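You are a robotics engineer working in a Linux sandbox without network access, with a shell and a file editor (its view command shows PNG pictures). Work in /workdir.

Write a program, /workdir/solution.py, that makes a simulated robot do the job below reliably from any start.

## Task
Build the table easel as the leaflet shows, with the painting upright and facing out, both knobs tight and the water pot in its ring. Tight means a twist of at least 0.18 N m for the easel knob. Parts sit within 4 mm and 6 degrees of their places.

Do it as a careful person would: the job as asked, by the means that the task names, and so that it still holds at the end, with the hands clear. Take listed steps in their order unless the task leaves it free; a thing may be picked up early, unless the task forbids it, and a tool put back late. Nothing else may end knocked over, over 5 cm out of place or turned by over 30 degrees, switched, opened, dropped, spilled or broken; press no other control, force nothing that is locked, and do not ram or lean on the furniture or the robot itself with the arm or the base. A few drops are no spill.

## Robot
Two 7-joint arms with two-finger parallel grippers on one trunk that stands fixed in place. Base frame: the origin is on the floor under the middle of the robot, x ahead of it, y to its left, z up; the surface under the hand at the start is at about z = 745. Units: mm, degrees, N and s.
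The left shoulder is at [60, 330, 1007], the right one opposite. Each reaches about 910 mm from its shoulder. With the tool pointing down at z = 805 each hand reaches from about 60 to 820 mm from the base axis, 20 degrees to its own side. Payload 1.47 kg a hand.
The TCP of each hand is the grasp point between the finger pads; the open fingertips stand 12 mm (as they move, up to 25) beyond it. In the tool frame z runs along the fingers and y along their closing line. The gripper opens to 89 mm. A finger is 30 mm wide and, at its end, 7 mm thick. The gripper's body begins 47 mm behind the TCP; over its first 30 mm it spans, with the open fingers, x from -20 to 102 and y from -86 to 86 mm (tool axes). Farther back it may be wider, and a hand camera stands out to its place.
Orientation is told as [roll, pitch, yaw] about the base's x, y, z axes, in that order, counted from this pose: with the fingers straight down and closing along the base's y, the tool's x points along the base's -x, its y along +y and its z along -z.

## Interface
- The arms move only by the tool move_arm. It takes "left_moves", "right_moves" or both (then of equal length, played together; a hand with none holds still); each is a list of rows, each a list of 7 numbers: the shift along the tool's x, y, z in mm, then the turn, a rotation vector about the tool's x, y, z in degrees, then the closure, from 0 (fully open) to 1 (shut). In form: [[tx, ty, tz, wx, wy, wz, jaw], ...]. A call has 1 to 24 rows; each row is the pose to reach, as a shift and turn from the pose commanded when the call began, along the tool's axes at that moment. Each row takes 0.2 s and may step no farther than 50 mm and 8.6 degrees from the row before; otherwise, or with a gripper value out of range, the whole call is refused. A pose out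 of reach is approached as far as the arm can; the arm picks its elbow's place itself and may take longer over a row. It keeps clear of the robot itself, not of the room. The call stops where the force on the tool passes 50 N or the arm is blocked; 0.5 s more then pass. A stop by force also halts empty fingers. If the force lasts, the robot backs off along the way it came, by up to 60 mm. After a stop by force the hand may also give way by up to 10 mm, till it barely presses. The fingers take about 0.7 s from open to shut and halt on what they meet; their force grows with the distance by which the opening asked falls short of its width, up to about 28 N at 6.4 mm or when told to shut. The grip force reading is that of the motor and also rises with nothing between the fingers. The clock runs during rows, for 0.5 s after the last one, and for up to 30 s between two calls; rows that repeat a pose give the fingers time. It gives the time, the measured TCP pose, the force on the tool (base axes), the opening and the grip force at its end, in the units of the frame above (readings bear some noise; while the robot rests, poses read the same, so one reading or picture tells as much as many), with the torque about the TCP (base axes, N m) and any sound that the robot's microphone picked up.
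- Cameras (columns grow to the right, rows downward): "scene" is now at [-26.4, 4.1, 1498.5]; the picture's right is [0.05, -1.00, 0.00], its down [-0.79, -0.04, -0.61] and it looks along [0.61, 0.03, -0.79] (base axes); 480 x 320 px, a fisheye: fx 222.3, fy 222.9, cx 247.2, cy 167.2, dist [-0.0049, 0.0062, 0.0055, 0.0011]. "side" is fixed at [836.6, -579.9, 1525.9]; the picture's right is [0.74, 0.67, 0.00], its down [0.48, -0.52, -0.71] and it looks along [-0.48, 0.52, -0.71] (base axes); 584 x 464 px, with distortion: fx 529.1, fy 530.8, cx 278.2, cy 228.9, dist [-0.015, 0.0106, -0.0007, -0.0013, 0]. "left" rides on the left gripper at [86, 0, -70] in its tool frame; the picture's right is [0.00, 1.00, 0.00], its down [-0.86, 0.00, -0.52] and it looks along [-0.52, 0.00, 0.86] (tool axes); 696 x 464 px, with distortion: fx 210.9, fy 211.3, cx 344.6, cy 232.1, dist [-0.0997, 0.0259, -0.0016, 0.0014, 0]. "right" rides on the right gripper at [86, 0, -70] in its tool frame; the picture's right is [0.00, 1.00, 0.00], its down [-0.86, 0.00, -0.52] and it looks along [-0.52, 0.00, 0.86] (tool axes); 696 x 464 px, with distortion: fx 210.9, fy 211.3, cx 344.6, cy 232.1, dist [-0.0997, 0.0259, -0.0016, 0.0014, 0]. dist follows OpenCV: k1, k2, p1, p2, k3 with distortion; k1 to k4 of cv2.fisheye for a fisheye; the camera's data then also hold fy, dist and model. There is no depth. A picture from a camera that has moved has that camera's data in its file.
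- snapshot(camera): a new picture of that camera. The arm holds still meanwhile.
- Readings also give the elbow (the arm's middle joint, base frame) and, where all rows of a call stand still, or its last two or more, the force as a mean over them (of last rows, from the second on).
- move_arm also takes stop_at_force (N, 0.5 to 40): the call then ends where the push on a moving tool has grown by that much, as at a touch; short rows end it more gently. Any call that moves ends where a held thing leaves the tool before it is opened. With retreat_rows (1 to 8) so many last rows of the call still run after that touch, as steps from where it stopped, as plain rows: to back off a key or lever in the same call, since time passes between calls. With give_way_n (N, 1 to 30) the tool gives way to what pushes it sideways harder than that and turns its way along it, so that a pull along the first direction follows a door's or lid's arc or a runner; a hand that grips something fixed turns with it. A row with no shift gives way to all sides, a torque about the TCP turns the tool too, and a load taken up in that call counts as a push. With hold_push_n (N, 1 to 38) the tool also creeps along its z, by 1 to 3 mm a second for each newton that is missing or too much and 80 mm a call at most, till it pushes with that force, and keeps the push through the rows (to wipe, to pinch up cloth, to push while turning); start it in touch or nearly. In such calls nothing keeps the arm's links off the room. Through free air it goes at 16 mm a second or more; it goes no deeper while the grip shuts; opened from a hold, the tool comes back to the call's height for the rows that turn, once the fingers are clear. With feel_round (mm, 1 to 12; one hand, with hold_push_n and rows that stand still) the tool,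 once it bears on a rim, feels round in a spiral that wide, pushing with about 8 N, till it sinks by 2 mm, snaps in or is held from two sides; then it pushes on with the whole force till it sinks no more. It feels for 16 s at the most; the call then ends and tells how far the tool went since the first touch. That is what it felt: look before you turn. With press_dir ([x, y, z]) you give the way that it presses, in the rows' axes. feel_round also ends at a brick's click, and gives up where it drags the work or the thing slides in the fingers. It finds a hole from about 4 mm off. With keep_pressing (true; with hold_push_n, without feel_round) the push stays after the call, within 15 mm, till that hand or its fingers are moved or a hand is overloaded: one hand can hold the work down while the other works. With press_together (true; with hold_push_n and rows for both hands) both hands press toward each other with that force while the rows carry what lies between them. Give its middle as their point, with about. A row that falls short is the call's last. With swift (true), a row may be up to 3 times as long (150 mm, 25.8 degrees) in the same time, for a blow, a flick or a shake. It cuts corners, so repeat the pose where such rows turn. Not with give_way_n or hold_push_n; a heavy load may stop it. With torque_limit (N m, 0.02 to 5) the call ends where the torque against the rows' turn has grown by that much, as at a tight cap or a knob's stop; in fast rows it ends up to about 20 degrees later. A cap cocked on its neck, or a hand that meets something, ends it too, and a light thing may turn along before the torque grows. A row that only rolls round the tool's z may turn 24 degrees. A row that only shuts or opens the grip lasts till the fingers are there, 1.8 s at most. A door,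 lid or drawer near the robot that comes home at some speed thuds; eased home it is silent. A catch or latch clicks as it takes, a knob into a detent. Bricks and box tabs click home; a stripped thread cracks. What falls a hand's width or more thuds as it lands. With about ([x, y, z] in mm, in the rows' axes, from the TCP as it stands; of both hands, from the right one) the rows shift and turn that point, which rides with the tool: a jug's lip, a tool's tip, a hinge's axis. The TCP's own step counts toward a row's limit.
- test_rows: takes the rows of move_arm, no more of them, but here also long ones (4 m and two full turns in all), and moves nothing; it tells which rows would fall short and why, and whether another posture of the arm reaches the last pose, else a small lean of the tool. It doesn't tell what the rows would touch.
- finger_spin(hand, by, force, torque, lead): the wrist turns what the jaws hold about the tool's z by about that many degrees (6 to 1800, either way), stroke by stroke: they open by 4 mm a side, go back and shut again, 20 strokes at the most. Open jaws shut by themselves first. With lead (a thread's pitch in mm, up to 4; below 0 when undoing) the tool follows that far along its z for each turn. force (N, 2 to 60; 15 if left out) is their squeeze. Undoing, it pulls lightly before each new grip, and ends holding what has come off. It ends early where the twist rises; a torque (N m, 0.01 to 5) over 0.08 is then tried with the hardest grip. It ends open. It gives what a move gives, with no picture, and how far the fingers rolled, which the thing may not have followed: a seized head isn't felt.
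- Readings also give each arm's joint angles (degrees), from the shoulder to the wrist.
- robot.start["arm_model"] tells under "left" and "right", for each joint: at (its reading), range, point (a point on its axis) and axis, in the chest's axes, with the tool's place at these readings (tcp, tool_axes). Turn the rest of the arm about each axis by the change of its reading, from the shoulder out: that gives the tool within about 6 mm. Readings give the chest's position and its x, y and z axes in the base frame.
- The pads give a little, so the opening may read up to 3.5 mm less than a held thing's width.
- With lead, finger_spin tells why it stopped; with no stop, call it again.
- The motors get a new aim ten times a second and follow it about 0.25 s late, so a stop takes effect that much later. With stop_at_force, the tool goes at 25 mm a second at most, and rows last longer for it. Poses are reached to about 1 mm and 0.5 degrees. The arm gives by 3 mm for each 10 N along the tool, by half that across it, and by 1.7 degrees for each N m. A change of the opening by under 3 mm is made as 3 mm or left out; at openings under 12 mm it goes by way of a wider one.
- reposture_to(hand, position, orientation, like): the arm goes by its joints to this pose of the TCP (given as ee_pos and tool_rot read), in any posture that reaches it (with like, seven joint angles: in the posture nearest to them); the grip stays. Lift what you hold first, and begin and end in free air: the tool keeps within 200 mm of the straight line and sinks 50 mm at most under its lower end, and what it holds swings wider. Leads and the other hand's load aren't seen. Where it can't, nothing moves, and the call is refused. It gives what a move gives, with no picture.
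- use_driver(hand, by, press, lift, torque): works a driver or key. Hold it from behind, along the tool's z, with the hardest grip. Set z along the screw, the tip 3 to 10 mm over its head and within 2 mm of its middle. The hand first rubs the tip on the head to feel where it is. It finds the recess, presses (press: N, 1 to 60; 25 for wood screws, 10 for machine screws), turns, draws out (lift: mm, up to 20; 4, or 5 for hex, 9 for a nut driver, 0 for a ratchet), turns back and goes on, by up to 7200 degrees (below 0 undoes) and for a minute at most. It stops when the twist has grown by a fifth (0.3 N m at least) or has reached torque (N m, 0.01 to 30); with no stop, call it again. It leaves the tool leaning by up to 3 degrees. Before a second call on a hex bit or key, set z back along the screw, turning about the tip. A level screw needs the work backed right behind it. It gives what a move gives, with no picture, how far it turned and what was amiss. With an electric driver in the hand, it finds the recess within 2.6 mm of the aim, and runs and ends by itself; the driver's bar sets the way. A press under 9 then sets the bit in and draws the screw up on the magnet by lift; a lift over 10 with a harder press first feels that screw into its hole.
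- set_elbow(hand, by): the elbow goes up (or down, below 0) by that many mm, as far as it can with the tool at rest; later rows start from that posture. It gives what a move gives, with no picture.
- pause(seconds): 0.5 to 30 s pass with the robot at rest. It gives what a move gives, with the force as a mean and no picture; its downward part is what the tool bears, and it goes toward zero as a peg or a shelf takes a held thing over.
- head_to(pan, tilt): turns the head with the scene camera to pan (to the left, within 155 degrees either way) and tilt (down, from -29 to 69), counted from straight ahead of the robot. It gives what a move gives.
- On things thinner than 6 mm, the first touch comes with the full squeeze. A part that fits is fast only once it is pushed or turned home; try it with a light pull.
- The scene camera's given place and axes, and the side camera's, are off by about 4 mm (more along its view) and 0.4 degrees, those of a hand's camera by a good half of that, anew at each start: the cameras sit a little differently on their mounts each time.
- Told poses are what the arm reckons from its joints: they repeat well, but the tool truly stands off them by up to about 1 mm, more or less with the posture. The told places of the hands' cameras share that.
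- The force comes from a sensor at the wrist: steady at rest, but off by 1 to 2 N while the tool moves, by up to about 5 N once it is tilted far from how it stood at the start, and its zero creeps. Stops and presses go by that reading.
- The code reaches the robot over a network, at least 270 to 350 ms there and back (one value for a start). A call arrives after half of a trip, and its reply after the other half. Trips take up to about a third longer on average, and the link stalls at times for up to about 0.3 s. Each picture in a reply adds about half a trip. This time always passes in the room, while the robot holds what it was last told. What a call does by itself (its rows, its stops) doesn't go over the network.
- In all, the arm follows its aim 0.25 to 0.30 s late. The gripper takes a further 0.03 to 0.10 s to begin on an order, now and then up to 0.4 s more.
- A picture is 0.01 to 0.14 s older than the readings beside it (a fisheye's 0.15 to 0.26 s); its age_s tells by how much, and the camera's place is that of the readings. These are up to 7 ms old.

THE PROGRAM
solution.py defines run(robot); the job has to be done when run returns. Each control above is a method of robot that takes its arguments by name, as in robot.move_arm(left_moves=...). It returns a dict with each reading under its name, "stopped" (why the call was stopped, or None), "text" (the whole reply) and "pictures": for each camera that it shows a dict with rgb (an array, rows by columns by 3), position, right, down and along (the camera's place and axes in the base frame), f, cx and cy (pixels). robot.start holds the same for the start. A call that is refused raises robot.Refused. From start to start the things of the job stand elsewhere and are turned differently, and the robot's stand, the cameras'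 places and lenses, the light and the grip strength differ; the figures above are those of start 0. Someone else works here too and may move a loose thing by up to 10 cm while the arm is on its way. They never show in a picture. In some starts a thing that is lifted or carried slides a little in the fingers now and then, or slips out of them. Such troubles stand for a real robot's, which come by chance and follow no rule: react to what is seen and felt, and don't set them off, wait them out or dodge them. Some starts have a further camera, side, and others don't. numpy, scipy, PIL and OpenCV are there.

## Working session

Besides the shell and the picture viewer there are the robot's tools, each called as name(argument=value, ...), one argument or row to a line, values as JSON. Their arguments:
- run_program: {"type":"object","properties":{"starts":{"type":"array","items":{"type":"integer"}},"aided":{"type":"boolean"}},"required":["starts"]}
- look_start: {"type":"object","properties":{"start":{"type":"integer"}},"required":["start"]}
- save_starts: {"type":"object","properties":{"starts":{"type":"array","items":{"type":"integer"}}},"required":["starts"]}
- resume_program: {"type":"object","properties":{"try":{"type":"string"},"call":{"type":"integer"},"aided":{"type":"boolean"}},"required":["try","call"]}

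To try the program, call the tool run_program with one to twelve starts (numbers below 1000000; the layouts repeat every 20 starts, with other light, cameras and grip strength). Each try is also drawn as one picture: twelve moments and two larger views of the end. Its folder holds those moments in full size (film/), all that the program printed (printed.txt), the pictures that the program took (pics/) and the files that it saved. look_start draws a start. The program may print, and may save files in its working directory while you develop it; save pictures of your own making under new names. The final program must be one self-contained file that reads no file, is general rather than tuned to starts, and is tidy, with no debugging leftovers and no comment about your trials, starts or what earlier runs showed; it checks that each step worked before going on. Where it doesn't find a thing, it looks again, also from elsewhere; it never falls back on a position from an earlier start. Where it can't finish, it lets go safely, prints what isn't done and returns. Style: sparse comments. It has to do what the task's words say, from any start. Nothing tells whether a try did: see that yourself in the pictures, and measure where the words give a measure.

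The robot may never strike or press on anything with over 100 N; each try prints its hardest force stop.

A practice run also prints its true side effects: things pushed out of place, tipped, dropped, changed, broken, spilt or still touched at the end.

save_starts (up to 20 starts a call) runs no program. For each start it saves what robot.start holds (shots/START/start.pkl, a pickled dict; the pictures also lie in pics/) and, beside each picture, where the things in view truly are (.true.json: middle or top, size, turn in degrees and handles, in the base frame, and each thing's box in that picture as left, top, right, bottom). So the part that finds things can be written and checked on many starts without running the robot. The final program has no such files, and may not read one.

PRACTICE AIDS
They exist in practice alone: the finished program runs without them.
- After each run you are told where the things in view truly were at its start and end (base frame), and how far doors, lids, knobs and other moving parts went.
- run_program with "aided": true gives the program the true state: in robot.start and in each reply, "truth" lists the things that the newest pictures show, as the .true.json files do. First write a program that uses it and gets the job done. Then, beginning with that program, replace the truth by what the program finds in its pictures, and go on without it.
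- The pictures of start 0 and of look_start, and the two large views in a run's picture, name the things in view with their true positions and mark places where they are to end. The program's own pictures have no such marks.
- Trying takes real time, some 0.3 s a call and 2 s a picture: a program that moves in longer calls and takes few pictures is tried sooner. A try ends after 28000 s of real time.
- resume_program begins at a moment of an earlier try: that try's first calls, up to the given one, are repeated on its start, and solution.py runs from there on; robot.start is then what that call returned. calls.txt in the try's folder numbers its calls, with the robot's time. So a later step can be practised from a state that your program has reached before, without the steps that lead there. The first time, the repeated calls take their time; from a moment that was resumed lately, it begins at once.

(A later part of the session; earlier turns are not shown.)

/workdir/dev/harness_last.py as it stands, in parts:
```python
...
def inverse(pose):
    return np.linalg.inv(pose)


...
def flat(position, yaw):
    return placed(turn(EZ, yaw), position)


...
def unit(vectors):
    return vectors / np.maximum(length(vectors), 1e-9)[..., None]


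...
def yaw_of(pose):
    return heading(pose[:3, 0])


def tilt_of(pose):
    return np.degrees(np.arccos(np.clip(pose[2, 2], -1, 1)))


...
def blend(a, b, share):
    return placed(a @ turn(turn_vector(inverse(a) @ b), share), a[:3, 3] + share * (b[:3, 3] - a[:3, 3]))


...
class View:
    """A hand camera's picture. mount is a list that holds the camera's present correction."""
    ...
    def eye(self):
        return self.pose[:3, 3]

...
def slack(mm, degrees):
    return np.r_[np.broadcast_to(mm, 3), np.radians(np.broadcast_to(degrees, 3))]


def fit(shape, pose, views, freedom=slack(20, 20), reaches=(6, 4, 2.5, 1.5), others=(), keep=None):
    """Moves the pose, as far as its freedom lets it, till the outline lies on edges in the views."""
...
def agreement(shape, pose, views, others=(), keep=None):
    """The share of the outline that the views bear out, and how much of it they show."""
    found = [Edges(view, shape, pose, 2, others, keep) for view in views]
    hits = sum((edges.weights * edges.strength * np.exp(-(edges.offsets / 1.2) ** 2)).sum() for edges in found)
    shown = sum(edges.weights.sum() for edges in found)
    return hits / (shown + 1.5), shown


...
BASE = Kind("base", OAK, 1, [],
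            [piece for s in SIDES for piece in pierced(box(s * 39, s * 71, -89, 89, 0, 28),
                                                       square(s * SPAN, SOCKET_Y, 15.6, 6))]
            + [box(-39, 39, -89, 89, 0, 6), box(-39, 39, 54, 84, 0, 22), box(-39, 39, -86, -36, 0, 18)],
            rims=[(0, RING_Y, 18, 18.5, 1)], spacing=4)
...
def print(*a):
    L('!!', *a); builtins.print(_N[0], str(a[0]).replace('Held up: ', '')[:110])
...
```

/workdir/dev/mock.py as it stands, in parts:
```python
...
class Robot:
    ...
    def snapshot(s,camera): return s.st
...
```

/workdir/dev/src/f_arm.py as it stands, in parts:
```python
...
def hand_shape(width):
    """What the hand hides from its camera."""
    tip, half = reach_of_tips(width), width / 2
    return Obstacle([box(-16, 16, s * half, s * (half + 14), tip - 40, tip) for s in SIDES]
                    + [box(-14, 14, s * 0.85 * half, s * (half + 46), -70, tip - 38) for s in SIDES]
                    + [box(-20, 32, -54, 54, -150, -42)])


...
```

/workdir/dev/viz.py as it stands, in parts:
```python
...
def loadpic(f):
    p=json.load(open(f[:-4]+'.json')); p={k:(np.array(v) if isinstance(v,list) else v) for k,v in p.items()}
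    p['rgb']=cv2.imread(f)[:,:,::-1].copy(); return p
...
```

View /tmp/v332b.png

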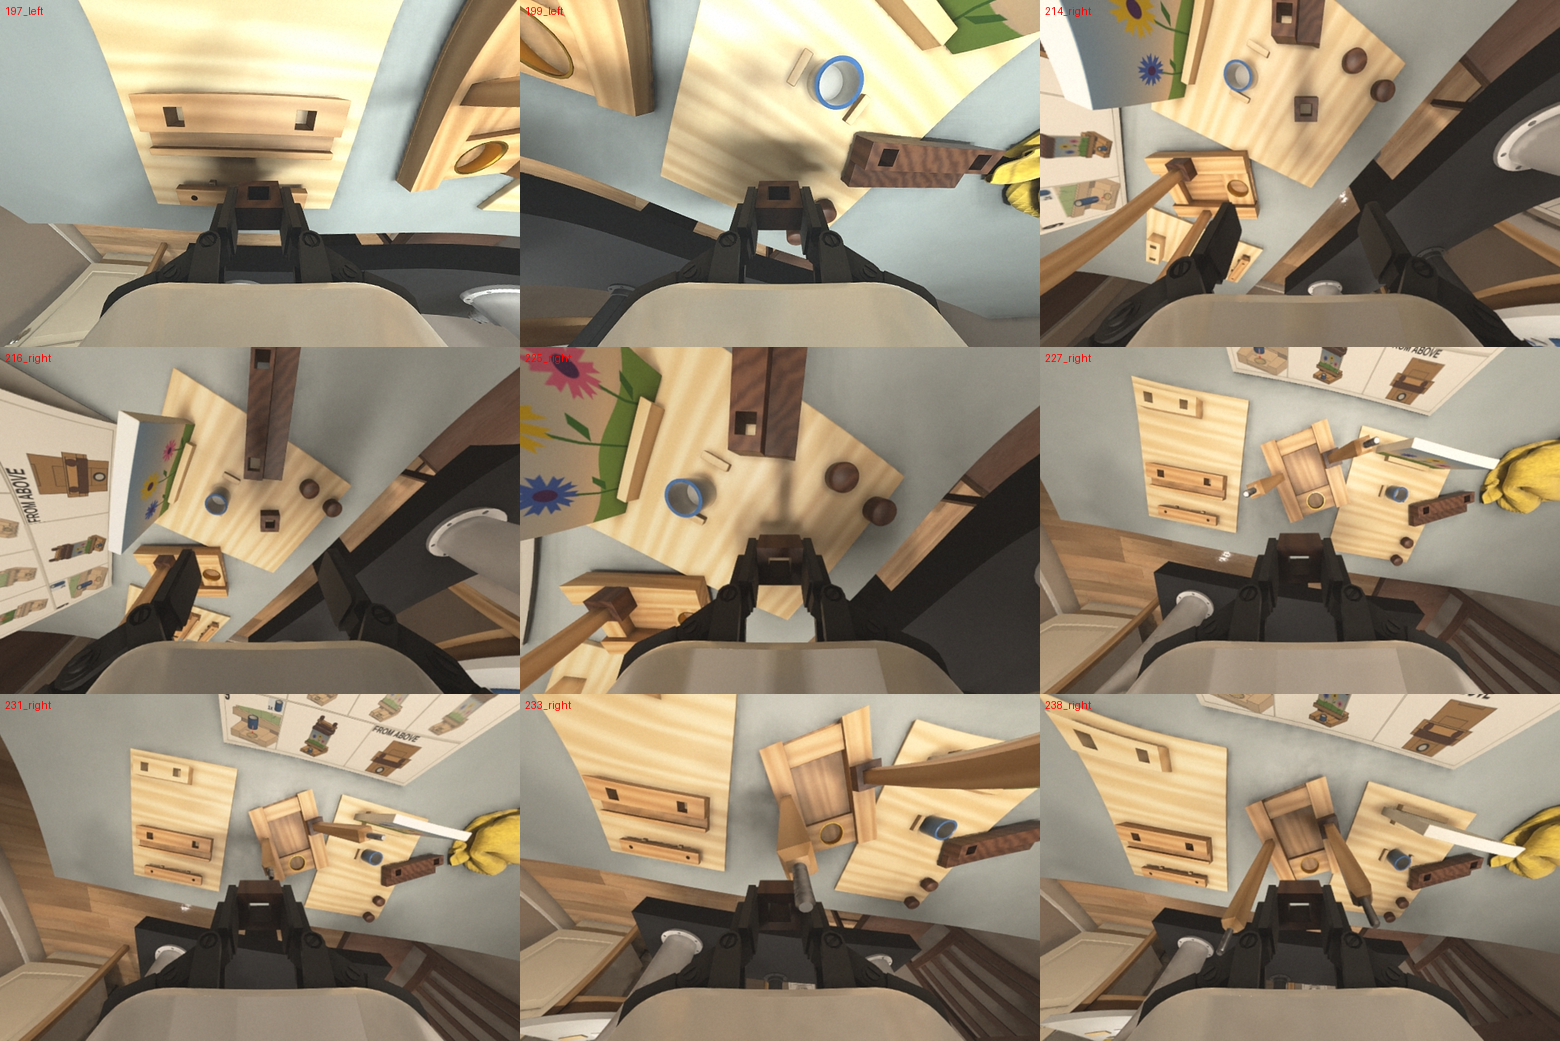

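```bash
cd /workdir && cat dev/viz.py | head -30; sed -n 1,199p dev/src/c_views.py
```

```text
import numpy as np, cv2, pickle, sys, json
def load(f): return pickle.load(open(f,'rb'))
def loadpic(f):
    p=json.load(open(f[:-4]+'.json')); p={k:(np.array(v) if isinstance(v,list) else v) for k,v in p.items()}
    p['rgb']=cv2.imread(f)[:,:,::-1].copy(); return p
def project(p,X):
    X=np.asarray(X,float); d=X-p['position']
    x,y,z=d@p['right'],d@p['down'],d@p['along']
    k=p['dist']
    if p['model']=='fisheye':
        r=np.hypot(x,y)+1e-9; th=np.arctan2(r,z); t2=th*th
        s=th*(1+t2*(k[0]+t2*(k[1]+t2*(k[2]+t2*k[3]))))/r
        a,b=x*s,y*s
    else:
        z=np.maximum(z,1e-3)
        x,y=x/z,y/z; r2=x*x+y*y; s=1+r2*(k[0]+r2*(k[1]+r2*k[4]))
        a=x*s+2*k[2]*x*y+k[3]*(r2+2*x*x); b=y*s+k[2]*(r2+2*y*y)+2*k[3]*x*y
    return np.stack([p['cx']+p['f']*a,p['cy']+p['fy']*b],-1)
def rect(p,o,eu,ev,w,h,s):
    u,v=np.meshgrid((np.arange(int(w*s))+.5)/s,(np.arange(int(h*s))+.5)/s)
    X=np.array(o,float)+u[...,None]*np.array(eu,float)+v[...,None]*np.array(ev,float)
    q=project(p,X).astype(np.float32)
    return cv2.remap(p['rgb'],q[...,0],q[...,1],cv2.INTER_CUBIC)
def save(n,im): cv2.imwrite(f'/workdir/pics/{n}.png' if '.' not in n else f'/workdir/pics/{n}',np.ascontiguousarray(im[...,::-1]) if im.ndim==3 else im)
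def grid(ims,c):
    h=max(i.shape[0] for i in ims); w=max(i.shape[1] for i in ims); r=(len(ims)+c-1)//c
    W=np.zeros((h*r,w*c,3),np.uint8)
    for k,i in enumerate(ims): W[(k//c)*h:(k//c)*h+i.shape[0],(k%c)*w:(k%c)*w+i.shape[1]]=i if i.ndim==3 else i[...,None]
    return W


# ---------------------------------------------------------------- pictures and edge fitting

OAK, WALNUT, PALE, GREY, WHITE, BLUE, YELLOW, GREEN, STEEL = range(9)


def ramp(values, start, end):
    return np.clip((values - start) / (end - start), 0, 1)


class View:
    """A hand camera's picture. mount is a list that holds the camera's present correction."""

    def __init__(self, picture, mount):
        self.mount, self.rgb = mount, picture["rgb"]
        self.told = placed(np.eye(4), picture["position"])
        axes = np.column_stack([picture[name] for name in ("right", "down", "along")])
        self.told[:3, :3] = Rotation.from_matrix(axes).as_matrix()
        self.focal = np.array([picture["f"], picture.get("fy", picture["f"])])
        self.centre = np.array([picture["cx"], picture["cy"]])
        self.dist = np.array(picture.get("dist", np.zeros(5)), float)
        self.image = cv2.GaussianBlur(64 * self.rgb.astype(np.uint16), (0, 0), 0.6)
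        self.blockers = []

    @property
    def pose(self):
        return self.told @ self.mount[0]

    @property
    def eye(self):
        return self.pose[:3, 3]

    def project(self, points):
        local = apply(inverse(self.pose), points)
        depth = np.maximum(local[..., 2], 1e-3)
        x, y = local[..., 0] / depth, local[..., 1] / depth
        k1, k2, p1, p2, k3 = self.dist
        r2 = np.minimum(x * x + y * y, 25)
        scale = 1 + r2 * (k1 + r2 * (k2 + r2 * k3))
        bent = [x * scale + 2 * p1 * x * y + p2 * (r2 + 2 * x * x), y * scale + p1 * (r2 + 2 * y * y) + 2 * p2 * x * y]
        return np.clip(self.centre + self.focal * np.stack(bent, -1), -9000, 9000)

    def rays(self, pixels):
        bent = (np.reshape(pixels, (-1, 1, 2)) - self.centre) / self.focal
        straight = cv2.undistortPointsIter(bent, np.eye(3), self.dist, None, None, (cv2.TERM_CRITERIA_COUNT, 20, 0))
        return unit(np.c_[straight[:, 0], np.ones(len(bent))]) @ self.pose[:3, :3].T

    def sample(self, pixels):
        grid = np.asarray(pixels, np.float32).reshape(len(pixels), -1, 2)
        values = cv2.remap(self.image, grid, None, cv2.INTER_CUBIC, borderMode=cv2.BORDER_REPLICATE)
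        return values.reshape(*pixels.shape[:-1], 3) / np.float32(64)

    def shows(self, points, others=()):
        pixels = self.project(points)
        shown = ((pixels > 4) & (pixels < np.array(self.rgb.shape[1::-1]) - 5)).all(-1)
        for shape, pose, margin in self.blockers + [(shape, pose, 1.0) for shape, pose in others]:
            back = inverse(pose)
            shown[shown] = ~shape.hides(apply(back, points[shown]), apply(back, self.eye), margin)
        return shown

    def tones(self):
        """The logarithm of the colours, counted from the table's grey."""
        pixels = self.image[:len(self.image) // 2:4, ::4].reshape(-1, 3) / 64
        brightness, saturation = pixels.mean(1), np.ptp(pixels, axis=1) / (pixels.max(1) + 1)
        bright = brightness >= 0.5 * np.percentile(brightness, 90)
        saturation[pixels.max(1) > 250] += 0.2
        grey = np.median(pixels[bright & (saturation <= np.percentile(saturation[bright], 30))], axis=0)
        return np.log((self.image / np.float32(64) + 3) / np.float32(grey + 3)).astype(np.float16)

    def colours(self):
        """How well each pixel matches each of the colours from OAK to STEEL, from 0 to 255."""
        red, green, blue = cv2.split(self.tones.astype(np.float32))
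        light, warm, sunny = (red + green + blue) / 3, red - green, green - blue
        plain = ramp(np.abs(warm), 0.12, 0.06) * ramp(np.abs(sunny), 0.14, 0.07)
        return cv2.merge([cv2.convertScaleAbs(match, alpha=255) for match in (
            ramp(warm, 0.1, 0.2) * ramp(sunny, 0.12, 0.22) * ramp(sunny, 0.65, 0.5),
            ramp(warm, 0.06, 0.14) * ramp(light, -0.05, -0.3) * ramp(warm - sunny, -0.06, 0.03),
            ramp(sunny, 0.04, 0.12) * ramp(light, -0.25, 0) * ramp(warm, 0.22, 0.16) * ramp(sunny, 0.5, 0.35),
            plain * ramp(light, -0.7, -0.4),
            plain * ramp(light, 0, 0.2),
            ramp(blue - red, 0.05, 0.25),
            ramp(sunny, 0.4, 0.6) * ramp(warm, -0.08, -0.02),
            ramp(warm, 0.03, -0.05) * ramp(sunny, 0.15, 0.3),
            ramp(np.abs(warm), 0.16, 0.08) * ramp(np.abs(sunny), 0.22, 0.1) * ramp(light, 0.1, -0.25))])

    def match(self, colour, points):
        """How well the picture matches the colour at those of the points that it shows."""
        columns, rows = np.round(self.project(points[self.shows(points)])).astype(int).T
        return self.colours[rows, columns, colour] / 255


def step_between(a, b):
    """How much two colours differ, with tint counted strongly, and how bright they are."""
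    change, level = b - a, np.maximum(a + b, 0) / 2 + 12
    tint = change - level * (change.sum(-1) / level.sum(-1))[..., None]
    return np.sqrt((change ** 2).mean(-1) + 6 * (tint ** 2).mean(-1)), level.mean(-1) + 20


class Edges:
    """Where a view shows edges near the outline of a shape at a pose."""

    def __init__(self, view, shape, pose, reach, others=(), keep=None):
        points, tangents = shape.outline(apply(inverse(pose), view.eye))
        shown = view.shows(apply(pose, points), others)
        points, tangents = points[shown], tangents[shown]
        pixels = view.project(apply(pose, points))
        along = view.project(apply(pose, points + tangents)) - pixels
        normals = unit(along)[:, ::-1] * [1, -1]
        stretch = np.maximum(0.6 * shape.spacing * length(along), 1.0)
        pairs = KDTree(pixels).query_pairs(2 * reach + 5, output_type="ndarray")
        i, j = np.r_[pairs, pairs[:, ::-1]].T
        apart = ((pixels[j] - pixels[i]) * normals[i]).sum(1)
        beside = ((np.abs(((pixels[j] - pixels[i]) * unit(along)[i]).sum(1)) < stretch[j])
                  & (np.abs((normals[i] * normals[j]).sum(1)) > 0.8)
                  & (length(np.cross(points[j] - points[i], tangents[i])) > 1.4))
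        above, below = room = np.full((2, len(points)), 99.0)
        np.minimum.at(room, ((apart[beside] < 0).astype(int), i[beside]), np.abs(apart[beside]))
        chosen = (np.maximum(above, below) > 2.5) & (True if keep is None else keep(points))
        self.view, self.points, self.normals = view, points[chosen], normals[chosen]
        self.weights = (np.clip(shape.spacing * length(along) / 3, 0, 1)
                        * np.clip(np.minimum(above, below) / 3.5, 0.4, 1) ** 3)[chosen]
        self.found, self.offsets, self.strength = pixels[chosen], np.zeros(chosen.sum()), np.zeros(chosen.sum())
        if chosen.any():
            self.search(reach, above[chosen], below[chosen])

    def search(self, reach, above, below):
        steps = np.arange(-np.ceil(reach) - 1.5, np.ceil(reach) + 1.6, 0.5)
        sideways = self.normals[:, ::-1] * [1, -1]
        grid = (self.found[:, None, None] + steps[:, None, None] * self.normals[:, None, None]
                + np.array([-1.3, 0, 1.3])[:, None] * sideways[:, None, None])
        colours = self.view.sample(grid)
        profile = colours.mean(2)
        slope, level = step_between(profile[:, :-2], profile[:, 2:])
        slant = np.sqrt(((colours[:, 2:-2, 2] - colours[:, 2:-2, 0]) ** 2).mean(2)) / 2.6
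        before, here, after, steps = slope[:, :-2], slope[:, 1:-1], slope[:, 2:], steps[2:-2]
        contrast = np.maximum(here - slant - 0.7, 0) / level[:, 1:-1]
        strength = contrast ** 2 / (contrast ** 2 + 0.04 ** 2) * ((here >= before) & (here > after))
        own = (steps < np.maximum(0.6 * above, 1.5)[:, None]) & (-steps < np.maximum(0.6 * below, 1.5)[:, None])
        merit = strength * contrast ** 0.3 * np.exp(-(steps / reach) ** 2) * np.where(own, 1, 0.4)
        best = np.arange(len(merit)), merit.argmax(1)
        bend = np.minimum(before[best] - 2 * here[best] + after[best], -1e-6)
        self.offsets = steps[best[1]] + np.clip(0.25 * (before[best] - after[best]) / bend, -0.3, 0.3)
        self.strength = strength[best]
        self.found = self.found + self.offsets[:, None] * self.normals

    def misses(self, pose):
        """How far each found edge lies from its place (pixels), and how that changes with a shift of its point."""
        world = apply(pose, self.points)
        pixels = self.view.project(world)
        gradient = ((self.view.project(world[:, None] + 0.1 * np.eye(3)) - pixels[:, None]) * self.normals[:, None])
        return ((self.found - pixels) * self.normals).sum(1), world, gradient.sum(2) * 10


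def leverage(pose, points, gradient):
    """Gradients by a shift of the points, turned into gradients by a twist of the pose."""
    rotation = pose[:3, :3]
    return np.c_[gradient @ rotation, np.cross(points - pose[:3, 3], gradient) @ rotation]


def slack(mm, degrees):
    return np.r_[np.broadcast_to(mm, 3), np.radians(np.broadcast_to(degrees, 3))]


def fit(shape, pose, views, freedom=slack(20, 20), reaches=(6, 4, 2.5, 1.5), others=(), keep=None):
    """Moves the pose, as far as its freedom lets it, till the outline lies on edges in the views."""
    prior = pose
    for reach in reaches:
        found = [Edges(view, shape, pose, reach, others, keep) for view in views]
        for _ in range(3):
            normal, pull = np.diag(freedom ** -2.0), -untwist(inverse(prior) @ pose) / freedom ** 2
            for edges in found:
                miss, world, gradient = edges.misses(pose)
                rows = leverage(pose, world, gradient)
                weights = edges.weights * edges.strength / (1 + (miss / (0.4 * reach)) ** 2) ** 2
                normal, pull = normal + rows.T @ (weights[:, None] * rows), pull + rows.T @ (weights * miss)
            pose = pose @ twist(np.linalg.solve(normal, pull))
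    return pose


def sweep(shape, poses, views, others=(), keep=None):
    """That one of many poses, all near the first, which lays the outline on the clearest edges."""
    poses, scores = np.asarray(poses), np.zeros(len(poses))
    for edges in (Edges(view, shape, poses[0], 1, others, keep) for view in views):
        if len(edges.points):
            pixels = edges.view.project(edges.points @ poses[:, :3, :3].mT + poses[:, None, :3, 3])
            slope, level = step_between(*(edges.view.sample(pixels + side * edges.normals) for side in (-1, 1)))
            scores += (slope / (slope + 0.15 * level)) @ edges.weights
    return poses[scores.argmax()]


def agreement(shape, pose, views, others=(), keep=None):
    """The share of the outline that the views bear out, and how much of it they show."""
    found = [Edges(view, shape, pose, 2, others, keep) for view in views]
    hits = sum((edges.weights * edges.strength * np.exp(-(edges.offsets / 1.2) ** 2)).sum() for edges in found)
    shown = sum(edges.weights.sum() for edges in found)
    return hits / (shown + 1.5), shown
```

```bash
cd /workdir && cat dev/src/e_search.py dev/src/d_parts.py
```

```text
# ---------------------------------------------------------------- finding things on the table

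SURE, LIKELY = 0.58, 0.14


def nearest_views(views, point, count):
    showing = [view for view in views if view.shows(point[None])[0]]
    return sorted(showing, key=lambda view: length(view.eye - point))[:count]


def overlap(kind, pose, thing):
    return (gap_to(thing.kind.hull, apply(inverse(thing.pose) @ pose, kind.cells)) < 1).mean()


def outlines(things):
    return [(thing.kind, thing.pose) for thing in things]


def at_ends(points):
    """The foot and the stud are all that tells a lying upright from other long edges."""
    return np.abs(points[:, 2] - 105) > 104


def likeness(kind, pose, views, others=()):
    """How like the thing the views look there (0 to 1), and the weight of the evidence for just this pose."""
    share, shown = agreement(kind, pose, views, others)
    if kind is UPRIGHT and tilt_of(pose) > 30:
        share *= 0.5 + 0.5 * ramp(agreement(kind, pose, views, others, at_ends)[0], 0.2, 0.6)
    matches = np.concatenate([view.match(colour, apply(pose, points)) for view in views
                              for colour, points in kind.painted(apply(inverse(pose), view.eye))] + [[0.3]])
    return share * (0.3 + 0.7 * matches.mean()), shown * (share - 0.35) + 2 * (matches - 0.3).sum() * (
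        not isinstance(kind.paint, int))


def best_fit(kind, poses, views, others, freedom=slack(5, 6)):
    poses = [fit(kind, pose, views, freedom, (4, 2.5, 1.5), others) for pose in poses]
    rated = np.array([likeness(kind, pose, views, others) for pose in poses])
    best = rated[:, 1].argmax()
    return Thing(kind, poses[best], rated[best, 0])


def levelled(thing, views, others, rests=()):
    """The thing lying level, as it is or in one of the rests, unless the views clearly show that it leans."""
    kind, up = thing.kind, thing.pose[:3, np.abs(thing.pose[2, :3]).argmax()]
    poses = [about(thing.middle, aligning(up, np.sign(up[2]) * EZ)) @ thing.pose]
    poses += [flat(thing.middle + z * EZ, yaw) @ rest @ shift(*-kind.middle)
              for rest in rests for yaw in np.arange(0, kind.period(rest), 30) for z in (-2, 3)]
    poses = [fit(kind, pose, views, slack(5, 0.05 + 8 * np.abs(pose[2, :3])), (4, 2.5), others) for pose in poses]
    level = best_fit(kind, poses, views, others, slack(3, 0.1))
    return level if level.merit > 0.9 * thing.merit else thing


def polish(thing, views, others):
    """Fits from the thing's pose and from a little beside it, till that leads nowhere else."""
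    kind, fallen, nudges = thing.kind, thing.fallen, [np.eye(4)]
    for axis, side in itertools.product(np.eye(3), SIDES):
        lever = length(np.cross(kind.points - kind.middle, axis)).max()
        nudges += [shift(*8 * side * axis), about(kind.middle, turn(axis, side * min(400 / lever, 28)))]
    sight = unit(thing.middle - np.mean([view.eye for view in views], axis=0))
    starts = [shift(*depth * sight) @ thing.pose for depth in (0, -20, -10, 10, 20)]
    vertical = np.eye(3)[np.abs(thing.pose[2, :3]).argmax()]
    reverse = about(kind.middle, turn(vertical, kind.period(thing.pose) / 2))
    rolls = [about(kind.middle, turn(EX, angle) @ turn(EZ, end)) for angle in range(0, 360, 45) for end in (0, 180)
             if fallen and kind in (LEDGE, CLAMP, RAIL)]
    thing = best_fit(kind, starts + [thing.pose @ reverse], views, others)
    for _ in range(4):
        starts = [thing.pose @ nudge for nudge in nudges]
        while rolls:
            starts.append(fit(kind, thing.pose @ rolls.pop(), views, slack(6, 8), (10, 6), others))
        if kind is UPRIGHT and tilt_of(thing.pose) > 30:
            starts += [sweep(kind, [pose @ shift(z=first + i / 2) for i in range(80)], views, others, at_ends)
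                       for pose in (thing.pose, thing.pose @ reverse) for first in range(-100, 100, 40)]
        before, thing = thing, best_fit(kind, starts, views, others)
        if thing.merit < before.merit + 0.01:
            break
    thing = levelled(thing, views, others, kind.rests if kind.fold == ROUND else ())
    return Thing(kind, thing.pose, thing.merit, fallen)


def has_room(thing, others):
    return (thing.kind.lowest(thing.pose) > TABLE - 12
            and all(overlap(thing.kind, thing.pose, other) < 0.15 for other in others if isinstance(other.kind, Kind)))


def borrows_edges(thing, views, others):
    """Whether much of the thing's outline only lies on the outlines of other things."""
    def pixels(view, part):
        points = apply(part.pose, part.kind.outline(apply(inverse(part.pose), view.eye))[0])
        return view.project(points[view.shows(points)])

    shared = [[False]]
    for view in views:
        taken = [pixels(view, other) for other in others if isinstance(other.kind, Kind)] + [[(0, 0)]]
        shared.append(KDTree(np.concatenate(taken)).query(pixels(view, thing))[0] < 1.8)
    return np.concatenate(shared).mean() > 0.44


def grades(values):
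    return np.clip(15 * values + 0.5, 0, 15).astype(np.uint8)


class Chart:
    """Edges and colours of several views, laid over one another on level sheets above the table.

    A sheet has a layer for each colour, one for upright edges and one for each direction of level edges.
    """

    CELL, STEP, UPRIGHT, LEVEL, TURNS = 3.0, 4.0, 9, 10, 16

    def __init__(self, views, low, high):
        self.views, self.low, self.sheets = views, np.array(low, float), {}
        self.size = 4 * np.ceil((np.array(high) - low) / self.CELL / 4).astype(int)
        self.sights = [self.sight(view) for view in views]
        top = np.uint8(self.sheet(0)[GREY] + self.sheet(0)[PALE] > 8)
        top = cv2.morphologyEx(top, cv2.MORPH_OPEN, np.ones((7, 7)))
        self.top = cv2.fillConvexPoly(top, cv2.convexHull(cv2.findNonZero(top)), 1) if top.any() else top + 1

    @staticmethod
    def sight(view):
        """A picture of brightness, of tint, and of where the hand and its load leave the sight free."""
        height, width = view.rgb.shape[:2]
        pixels = np.stack(np.meshgrid(np.arange(3.5, width, 8), np.arange(3.5, height, 8)), -1)
        free = view.shows(view.eye + 400 * view.rays(pixels)).reshape(pixels.shape[:2]).astype(np.float32)
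        red, green, blue = cv2.split(cv2.GaussianBlur(view.tones.astype(np.float32), (0, 0), 0.6))
        return (1000 * cv2.merge([green, 1.7 * (red - blue), cv2.resize(free, (width, height))])).astype(np.int16)

    def sheet(self, height):
        level = round(height / self.STEP)
        if level not in self.sheets:
            self.sheets[level] = self.lay(TABLE + level * self.STEP)
        return self.sheets[level]

    def lay(self, z):
        cells = self.low + self.CELL * (4 * np.moveaxis(np.indices(self.size // 4), 0, -1) + 1.5)
        points = np.dstack([cells, np.full(cells.shape[:2], z)])
        total, level, upright, colours = 0.3, 0, 0, 0
        for view, sight in zip(self.views, self.sights):
            ray = points - view.eye
            grid, way, weight = (cv2.resize(np.float32(part), None, fx=4, fy=4)
                                 for part in (view.project(points), unit(ray[..., :2]), (400 / length(ray)) ** 3))
            *tones, free = cv2.split(cv2.remap(sight, grid, None, cv2.INTER_LINEAR))
            weight *= free > 990
            tensor = sum((cv2.Scharr(tone, cv2.CV_32F, 0, 1) + 1j * cv2.Scharr(tone, cv2.CV_32F, 1, 0)) ** 2
                         for tone in tones)
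            edges = tensor * (-weight / (np.abs(tensor) + 2800 ** 2))
            total, level = total + weight, level + edges
            upright = upright + (edges * (way[..., 0] - 1j * way[..., 1]) ** 2).real
            colours = colours + weight[..., None] * cv2.remap(view.colours, grid, None, cv2.INTER_NEAREST)
        edges = [upright] + [(level * np.complex64(np.exp(-2j * np.pi * i / self.TURNS))).real
                             for i in range(self.TURNS)]
        edges = [grades(layer / total) for layer in edges]
        return ([grades(layer / (255 * total)) for layer in cv2.split(colours)]
                + [(layer + cv2.dilate(layer, None) + 1) // 2 for layer in edges])

    def marks(self, kind, rest):
        """What the sheets should show of a thing lying so: groups of marks, each a point, a layer and a direction."""
        if kind is UPRIGHT and tilt_of(rest) > 30:
            halves = np.split(apply(rest, np.linspace(5 * EZ, 205 * EZ, 16)), 2)
            return ([[(point + [0, 8 * side, 4], self.LEVEL, 0) for point in half for side in SIDES] for half in halves]
                    + [[(point, OAK, None) for point in half] for half in halves])
        eye = apply(inverse(rest), [1, 2, 9000])
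        points, tangents = kind.outline(eye)
        points, tangents = apply(rest, points), tangents @ rest[:3, :3].T
        below = (length(points[:, None, :2] - points[:, :2]) < 0.7 * kind.spacing) & (points[:, 2:] < points[:, 2] - 2)
        level = (np.abs(tangents[:, 2]) < 0.5) & ~below.any(1) & (points[:, 2] < 150)
        lengthwise = np.abs(tangents[:, 0]) > 0.7
        groups = [[(point, self.LEVEL, heading(tangent)) for point, tangent in zip(points[chosen], tangents[chosen])]
                  for chosen in (level & lengthwise, level & ~lengthwise)]
        upright = apply(rest, kind.points[np.abs(kind.tangents @ rest[2, :3]) > 0.99])
        groups.append([(point - EZ * (point[2] % 40), self.UPRIGHT, None) for point in upright if point[2] > 80])
        groups.append([(point - EZ * (point[2] > 40) * wrap(point[2], 40), colour, None)
                       for colour, spots in kind.painted(eye) for point in apply(rest, spots)])
        choose = np.random.default_rng(0).permutation
        return [[group[i] for i in choose(len(group))[:17]] for group in groups if group]

    def gather(self, marks, yaw, lift):
        """For each cell, how well the marks are borne out if the thing lies there."""
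        total = np.zeros(self.size, np.uint8)
        offsets = np.round(apply(turn(EZ, yaw), [mark[0] for mark in marks])[:, :2] / self.CELL).astype(int)
        windows = np.c_[np.maximum(-offsets, 0), np.maximum(offsets, 0), np.maximum(self.size - np.abs(offsets), 0)]
        for (point, layer, way), (a, b, c, d, h, w) in zip(marks, windows.tolist()):
            layer += 0 if way is None else round((way + yaw) / 180 * self.TURNS) % self.TURNS
            total[a:a + h, b:b + w] += self.sheet(point[2] + lift)[layer][c:c + h, d:d + w]
        return cv2.LUT(total, np.float32(np.log(np.arange(256) / (15 * len(marks)) + 0.1)))

    def guesses(self, kind, known, fallen):
        """Poses at the places that look most like the thing, the best first."""
        rests = kind.rests if fallen or kind.radius < SMALL else kind.rests[:1]
        lifts = {BOARD: (0,), RACK: (8,)}.get(kind, (0, 8, 16, 28, 40) if fallen else (0, 8, 16))
        found = []
        for rest in rests:
            rest = shift(*-apply(rest, kind.middle)[:2], -kind.lowest(rest)) @ rest
            period = kind.period(rest)
            yaws = np.linspace(0, period, int(np.ceil(period * min(kind.radius, 150) / 340)), endpoint=False)
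            groups, trials = self.marks(kind, rest), list(itertools.product(yaws, lifts))
            best, which = np.full(self.size, -99, np.float32), np.zeros(self.size, np.int16)
            for index, trial in enumerate(trials):
                score = sum(self.gather(marks, *trial) for marks in groups)
                which[score > best] = index
                best = np.maximum(best, score)
            best = np.exp(best / len(groups)) * self.top
            for _ in range(14 + 14 * fallen):
                i, j = np.unravel_index(best.argmax(), best.shape)
                yaw, lift = trials[which[i, j]]
                place = [*self.low + self.CELL * np.array([i, j]), TABLE + lift]
                found.append((float(best[i, j]), flat(place, yaw) @ rest))
                best[max(i - 7, 0):i + 8, max(j - 7, 0):j + 8] = 0
        return [pose for _, pose in sorted(found, key=lambda guess: -guess[0])
                if all(overlap(kind, pose, thing) < 0.15 + 0.2 * fallen for thing in known)]

    def find(self, kind, count, known, fallen=False):
        """The things of this kind that the views show, besides the known ones. Fallen ones may lie any way."""
        guesses, found = self.guesses(kind, known, fallen), []
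        for _ in range(count + 4 + 4 * fallen):
            if not guesses or sum(thing.merit > SURE for thing in found) >= count:
                break
            middle = apply(guesses[0], kind.middle)
            views = nearest_views(self.views, middle, 4)
            poses = [pose for pose in guesses if length(apply(pose, kind.middle) - middle) < 16]
            poses += [about(middle, turn(EZ, 180)) @ pose for pose in poses if kind.period(pose) == 360]
            thing = best_fit(kind, poses, views, outlines(known))
            thing.fallen = fallen
            if fallen and thing.merit > LIKELY or kind is RACK:
                thing = polish(thing, views, outlines(known))
                thing.merit *= not borrows_edges(thing, views, known)
            found += [thing] * bool(has_room(thing, known))
            guesses = [guess for guess in guesses if length(apply(guess, kind.middle) - middle) >= 16
                       and (thing.merit < SURE or overlap(kind, guess, thing) < 0.15)]
        things = []
        for thing in sorted(found, key=lambda thing: -thing.merit):
            if thing.merit > LIKELY and has_room(thing, things):
                things.append(thing)
        return things[:count]

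    def bare_spots(self):
        """Places on the table's top, well in from its edge."""
        inner = cv2.erode(self.top, np.ones((45, 45)), borderValue=0)
        return [np.r_[self.low + self.CELL * 16 * cell, TABLE] for cell in np.argwhere(inner[::16, ::16])]

    def cloth(self):
        """A cover for the large yellow patches, which are not of the kit."""
        patches = cv2.morphologyEx(np.uint8(self.sheet(32)[YELLOW] > 8), cv2.MORPH_OPEN, np.ones((15, 15)))
        places = self.low + self.CELL * (6 * np.argwhere(patches[3::6, 3::6]) + 3)
        cover = [square(x, y, 40, 0, 75) for x, y in places]
        return [Thing(Obstacle(cover), shift(z=TABLE))] if cover else []


def find_leaflet(views):
    """The leaflet leans behind the kit: its foot is a long step from the table's grey up to white."""
    points = lattice([box(500, 980, -600, 600, TABLE, TABLE)], 3).reshape(160, 400, 3)
    steps, total = 0, 0.5
    for view in views:
        pixels = np.float32(view.project(points))
        tones, grey = np.log(np.maximum(view.sample(pixels), 5)), cv2.remap(view.colours[..., GREY], pixels, None, 1)
        shown = view.shows(points)
        shown &= np.roll(shown, 5, 0) & np.roll(shown, -3, 0)
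        rise = cv2.dilate((np.roll(tones, -1, 0) - np.roll(tones, 1, 0)).min(2), np.ones((3, 1)))
        steps, total = steps + shown * (ramp(rise, 0.02, 0.12) * np.roll(grey, 5, 0) / 255 - 0.2), total + shown
    found = []
    for yaw in np.arange(-40, 41, 1.5):
        end = np.round(70 * turn(EZ, yaw)[1::-1, 1]).astype(int)
        line = cv2.line(np.zeros((141, 141)), (70 - end).tolist(), (70 + end).tolist(), 1)
        score = cv2.filter2D(steps / total, -1, line / line.sum(), borderType=cv2.BORDER_CONSTANT)
        found.append((score.max(), yaw, score.argmax()))
    score, yaw, cell = max(found)
    return [Thing(LEAFLET, flat(points.reshape(-1, 3)[cell], yaw - 90) @ turn(EX, 62))] if score > 0.15 else []


# ---------------------------------------------------------------- the kit (origins on the underside, front is -y)

class Kind(Shape):
    """A shape with a name, the number of turns that leave it alike and the other ways in which it may lie.

    paint is its colour throughout, or pairs of a colour and of points just outside its surface.
    """

    def __init__(self, name, paint, fold, tipped, *solids, **details):
        super().__init__(*solids, **details)
        self.name, self.paint, self.fold = name, paint, fold
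        self.rests = [np.eye(4)] + [turn(axis, degrees) for axis, degrees in tipped]
        self.alike = [turn(EZ, 360 * i / fold) for i in range(fold)]
        self.cells = lattice(self.hull, 3 * self.spacing)

    def period(self, pose):
        """The turn about the vertical that leaves it alike, lying so."""
        return 360 / self.fold if abs(pose[2, 2]) > 0.7 else 360

    def painted(self, eye):
        if isinstance(self.paint, int):
            return [(self.paint, self.cells)]
        return [(colour, points[~self.hides(points, eye)]) for colour, points in self.paint]


class Obstacle(Shape):
    """Boxes to keep clear of."""

    def __init__(self, boxes):
        self.hull = self.opaque = np.array(boxes)
        self.bounds, self.cylinders = np.array([self.hull[:, 0].min(0), self.hull[:, 1].max(0)]), ()


class Thing:
    """Something on the table. Once it is built in, seat is its pose on the base."""

    def __init__(self, kind, pose, merit=0.0, fallen=False):
        self.kind, self.pose, self.merit, self.fallen = kind, pose, merit, fallen
        self.seat, self.tries, self.failed_grasps = None, 0, []

    @property
    def middle(self):
        return apply(self.pose, self.kind.middle)


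def circle(radius, z, count=8):
    return np.array([apply(turn(EZ, 360 * i / count), [radius, 0, z]) for i in range(count)])


def stripe(y, z):
    return np.linspace([-60, y, z], [60, y, z], 9)


TABLE, SPAN, SOCKET_Y, RING_Y = 745.0, 55.0, 14.0, -61.0
SIDES, ROUND, SMALL = (-1, 1), 24, 40
HOLES = [square(s * SPAN, 0, 16.5) for s in SIDES]
FLOWERS = [(WHITE, stripe(0, 119.1)), (GREEN, stripe(-7.4, 21)), (BLUE, stripe(-7.4, 111)),
           (YELLOW, circle(11, -7.4)[:, [0, 2, 1]] + 82 * EZ)]
ROLLED = [(EX, 90), (EX, -90), (EX, 180)]

BASE = Kind("base", OAK, 1, [],
            [piece for s in SIDES for piece in pierced(box(s * 39, s * 71, -89, 89, 0, 28),
                                                       square(s * SPAN, SOCKET_Y, 15.6, 6))]
            + [box(-39, 39, -89, 89, 0, 6), box(-39, 39, 54, 84, 0, 22), box(-39, 39, -86, -36, 0, 18)],
            rims=[(0, RING_Y, 18, 18.5, 1)], spacing=4)
UPRIGHT = Kind("upright",
               [(OAK, np.concatenate([circle(7.7, z, 4) for z in (80, 120, 160, 200, 208)] + [circle(4.3, 218.2)])),
                (STEEL, np.concatenate([circle(3.1, z, 6) for z in (221, 227, 233)]))], 4,
               [(EY, 90), (EY, 82), (EY, 98)],
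               [square(0, 0, 15, 0, 210), square(0, 0, 10, 217.9, 218)], [(0, 0, 2.9, 218, 237)],
               fillers=[square(0, 0, 12.5, 210, 214), square(0, 0, 10, 214, 218)])
STUD = Shape([square(0, 0, 15, 203, 210)], [(0, 0, 2.9, 218, 236.8)], fillers=UPRIGHT.opaque, spacing=1.5)
HOLDER, IN_RACK = Obstacle([box(-56, 56, -17.5, 17.5, 0, 25)]), 35 * np.outer(SIDES, EX)
RACK = Kind("pair of uprights",
            [(colour, np.concatenate(points + IN_RACK[:, None])) for colour, points in UPRIGHT.paint], 2, [],
            np.concatenate(UPRIGHT.boxes + IN_RACK[:, None, None]), [(x, 0, 2.9, 218, 237) for x, _, _ in IN_RACK],
            fillers=[*HOLDER.hull, *np.concatenate(UPRIGHT.opaque + IN_RACK[:, None, None])])
RISER = Kind("riser", WALNUT, 4, [(EY, 90)], pierced(square(0, 0, 32, 0, 22), square(0, 0, 16.5)), spacing=2)
LEDGE = Kind("ledge", OAK, 1, ROLLED, pierced(box(-90, 90, -13, 18, 0, 24), *HOLES)
             + [box(-90, 90, -38, -13, 0, 12), box(-90, 90, -38, -31, 0, 20)])
PAINTING = Kind("painting", FLOWERS, 1, [(EX, -90)], [box(-74, 74, -7.3, 7.3, 0, 119)], spacing=4)
CLAMP = Kind("clamp bar", WALNUT, 1, ROLLED, pierced(box(-75, 75, -13, 13, 5, 35), *HOLES)
             + [box(-75, 75, -40, -13, 9, 18), box(-75, 75, -40, -35, 0, 18)])
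RAIL = Kind("head rail", OAK, 2, [(EX, 90)], [box(-75, 75, -12, 12, 0, 10)],
            rims=[(s * SPAN, 0, 3.75, z, up) for s in SIDES for z, up in ((0, -1), (10, 1))])
KNOB = Kind("knob",
            [(WALNUT, np.r_[circle(14.2, 12), circle(8, 24), circle(12, 3.8)]), (YELLOW, circle(6.5, -0.2, 12))],
            ROUND, [(EY, 90), (EY, 180)], cylinders=[(0, 0, 9, 0, 4), (0, 0, 14, 4, 19)],
            rims=[(0, 0, 3.8, 0, -1)], dome=6, spacing=2)
POT = Kind("water pot", [(BLUE, np.r_[circle(17.2, 20, 10), circle(15.5, 35.7, 10), circle(8, -0.2, 10)])],
           ROUND, [(EY, 90), (EY, 180)], cylinders=[(0, 0, 17, 0, 35.5)], rims=[(0, 0, 13.5, 35.5, 1)])
BOARD = Kind("board", PALE, 2, [], [box(-120, 120, -150, 150, 0, 8)], spacing=10)
LEAFLET = Obstacle([box(-228, 228, -5, 305, -200, 5)])
SLOT = Obstacle([box(-56, 56, s * 9, s * 17, 0, 18) for s in SIDES])
```

```bash
cd /workdir/dev && cat > t43.py <<'EOF'
from dv import *
D='/workdir/runs/040_start332/pics/'
def V(n):
    v=View(loadpic(D+n+'.png'),[np.eye(4)])
    cam=v.told; 
    c=np.eye(4); c[:3,:3]=np.column_stack([[0,1,0],unit(np.array([-.857,0,-.515])),unit(np.array([-.515,0,.857]))]); c[:3,3]=[86,0,-70]
    v.tool=cam@inverse(c); v.blockers=[(hand_shape(32),v.tool,2.5)]
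    return v
if __name__=='__main__':
    A=flat([509,68,745],-78); B=flat([544,51,748],-65)
    for n in '161_left 170_left 178_left 182_left 184_left 186_left 188_left 191_left 197_left 199_left 214_right 216_right 218_right 225_right 227_right 229_right 231_right 233_right 238_right 247_right 265_right 305_right 357_right 368_right'.split():
        v=V(n); r=[]
        for P in (A,blend(A,B,.33),blend(A,B,.66),B):
            p=fit(BASE,P,[v],slack([9,9,2],[1,1,6]),(12,8,6,4,2.5,1.5)); r.append((agreement(BASE,p,[v]),p))
        (s,sh),p=max(r,key=lambda a:a[0][0])
        print(n,'tcp',v.tool[:3,3].round(),'base',p[:3,3].round(1),round(yaw_of(p),1),'tilt',round(tilt_of(p),1),'share %.2f shown %.0f'%(s,sh))
EOF
python3 t43.py
```

```text
161_left tcp [607. 463. 922.] base [519.3  65.9 745.7] -72.3 tilt 0.1 share 0.72 shown 13
170_left tcp [559. 468. 776.] base [509.  68. 745.] -78.0 tilt 0.0 share 0.00 shown 0
178_left tcp [393. 202. 931.] base [510.   68.2 743.9] -78.3 tilt 0.2 share 0.72 shown 414
182_left tcp [ 468.  222. 1000.] base [509.8  68.1 743.7] -78.2 tilt 0.4 share 0.70 shown 359
184_left tcp [388. 268. 936.] base [509.9  67.  743.4] -78.2 tilt 0.1 share 0.67 shown 303
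186_left tcp [442. 359. 936.] base [510.6  67.4 743.9] -78.2 tilt 0.1 share 0.64 shown 359
188_left tcp [466. 257. 935.] base [510.1  66.9 743.8] -78.2 tilt 0.1 share 0.68 shown 436
191_left tcp [425. 302. 854.] base [510.4  66.5 743.7] -78.1 tilt 0.1 share 0.66 shown 218
197_left tcp [425. 302. 840.] base [511.1  67.1 745.6] -77.9 tilt 0.8 share 0.64 shown 185
199_left tcp [ 447. -161.  840.] base [508.6  69.  743.7] -78.2 tilt 0.1 share 0.69 shown 95
214_right tcp [ 430. -112.  930.] base [535.7  52.  747.5] -58.8 tilt 1.2 share 0.59 shown 350
216_right tcp [ 492. -198.  929.] base [535.2  48.9 748. ] -57.0 tilt 0.4 share 0.38 shown 120
218_right tcp [ 438. -147.  846.] base [536.6  54.6 747. ] -59.0 tilt 1.0 share 0.43 shown 160
225_right tcp [ 445. -159.  832.] base [531.1  46.  749.6] -60.7 tilt 2.4 share 0.43 shown 109
227_right tcp [ 482.   61. 1033.] base [536.7  52.1 748.9] -58.7 tilt 0.7 share 0.70 shown 200
229_right tcp [ 458.  169. 1034.] base [537.   51.8 748.5] -58.6 tilt 1.2 share 0.59 shown 257
231_right tcp [ 507.  123. 1045.] base [536.7  52.1 749. ] -58.7 tilt 0.9 share 0.67 shown 244
233_right tcp [468. 109. 954.] base [537.7  51.3 748. ] -58.6 tilt 1.8 share 0.65 shown 359
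238_right tcp [558.  61. 983.] base [537.1  51.7 748.5] -58.8 tilt 1.2 share 0.63 shown 267
247_right tcp [467. 109. 954.] base [537.3  51.2 748.2] -58.7 tilt 1.7 share 0.64 shown 361
265_right tcp [ 551.   26. 1038.] base [536.9  51.9 748.1] -58.8 tilt 0.9 share 0.71 shown 288
305_right tcp [ 506.   52. 1005.] base [539.1  51.1 748.3] -60.2 tilt 1.0 share 0.70 shown 261
357_right tcp [581.  33. 991.] base [545.2  49.1 748.4] -64.4 tilt 1.4 share 0.56 shown 283
368_right tcp [566.  80. 927.] base [545.8  48.5 748.6] -64.5 tilt 1.5 share 0.50 shown 275
```

```bash
cd /workdir && cat > solution.py <<'EOF'
import pickle
import numpy as np


def run(robot):
    s = robot.start
    keep = {k: v for k, v in s.items() if k != "pictures"}
    pickle.dump(keep, open("state.pkl", "wb"))
    for k in ("left_ee_pos", "left_tool_rot", "left_joint angles", "left_elbow", "left_wrist_force", "left_width"):
        print(k, s.get(k))
    r = robot.snapshot(camera="scene")
    r = robot.snapshot(camera="left")
EOF
```

```text
(no output)
```

resume_program(
  try="040_start332",
  call=172,
  aided=true,
)

```text
start 332: the program ran to its end; ended at 358 s after 2 calls; force stops 0; side effects: ea post1 is still touched; picture: runs/041_start332/film.png
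truly, at the start (base frame, mm): easel base middle [509.0, 68.0, 759.0], turned -78.0 degrees; easel upright middle [625.0, 390.0, 872.0], turned -90.0 degrees; riser block middle [560.0, 470.0, 756.0], turned -8.0 degrees; easel upright middle [625.0, 320.0, 872.0], turned -90.0 degrees; riser block middle [617.0, 243.0, 764.0], turned 1.0 degrees; canvas ledge middle [472.0, 320.0, 765.0], turned -90.0 degrees; flower painting middle [620.0, -160.0, 813.0], turned -90.0 degrees; clamp bar middle [528.0, -287.0, 766.0], turned -65.0 degrees; head rail middle [390.0, 320.0, 766.0], turned -90.0 degrees; blue water pot middle [539.0, -155.0, 771.0], turned 107.0 degrees; easel knob middle [370.0, -234.0, 765.0], turned 177.0 degrees; easel knob middle [425.0, -240.0, 765.0], turned -90.0 degrees; easel parts board middle [510.0, 320.0, 761.0], turned -90.0 degrees; easel fittings board middle [510.0, -160.0, 758.0], turned -90.0 degrees
truly, at the end (base frame, mm): easel base middle [537.0, 53.0, 762.0], turned -59.0 degrees; easel upright middle [521.0, 110.0, 871.0], turned -59.0 degrees; riser block middle [448.0, -160.0, 769.0], turned -60.0 degrees; easel upright middle [579.0, 18.0, 874.0], turned 121.0 degrees; riser block middle [578.0, 14.0, 788.0], turned 31.0 degrees; canvas ledge middle [472.0, 320.0, 765.0], turned -90.0 degrees; flower painting middle [620.0, -160.0, 813.0], turned -90.0 degrees; clamp bar middle [528.0, -287.0, 766.0], turned -65.0 degrees; head rail middle [390.0, 320.0, 766.0], turned -90.0 degrees; blue water pot middle [539.0, -155.0, 771.0], turned 107.0 degrees; easel knob middle [370.0, -234.0, 765.0], turned 176.0 degrees; easel knob middle [425.0, -240.0, 765.0], turned -90.0 degrees; easel fittings board middle [510.0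, -160.0, 758.0], turned -90.0 degrees; yellow t-shirt middle [655.0, -486.0, 773.0], its own corners (two of the hem, then the upper outer ends) [[592.0, -468.0, 747.0], [621.0, -555.0, 747.0], [651.0, -582.0, 746.0], [611.0, -403.0, 746.0]], the middle of its top edge [755.0, -507.0, 747.0], 20% lying open; easel leaflet middle [805.0, 31.0, 878.0], turned -89.0 degrees
left_ee_pos [457.1, -154.3, 787.3]
left_tool_rot [0.0, -32.1, -150.1]
left_joint angles [16.4, 58.3, 38.0, 74.0, -1.4, 65.3, 72.5]
left_elbow [311.0, 222.9, 1125.9]
left_wrist_force [0.3, 0.2, 0.2]
left_width 39.3
```

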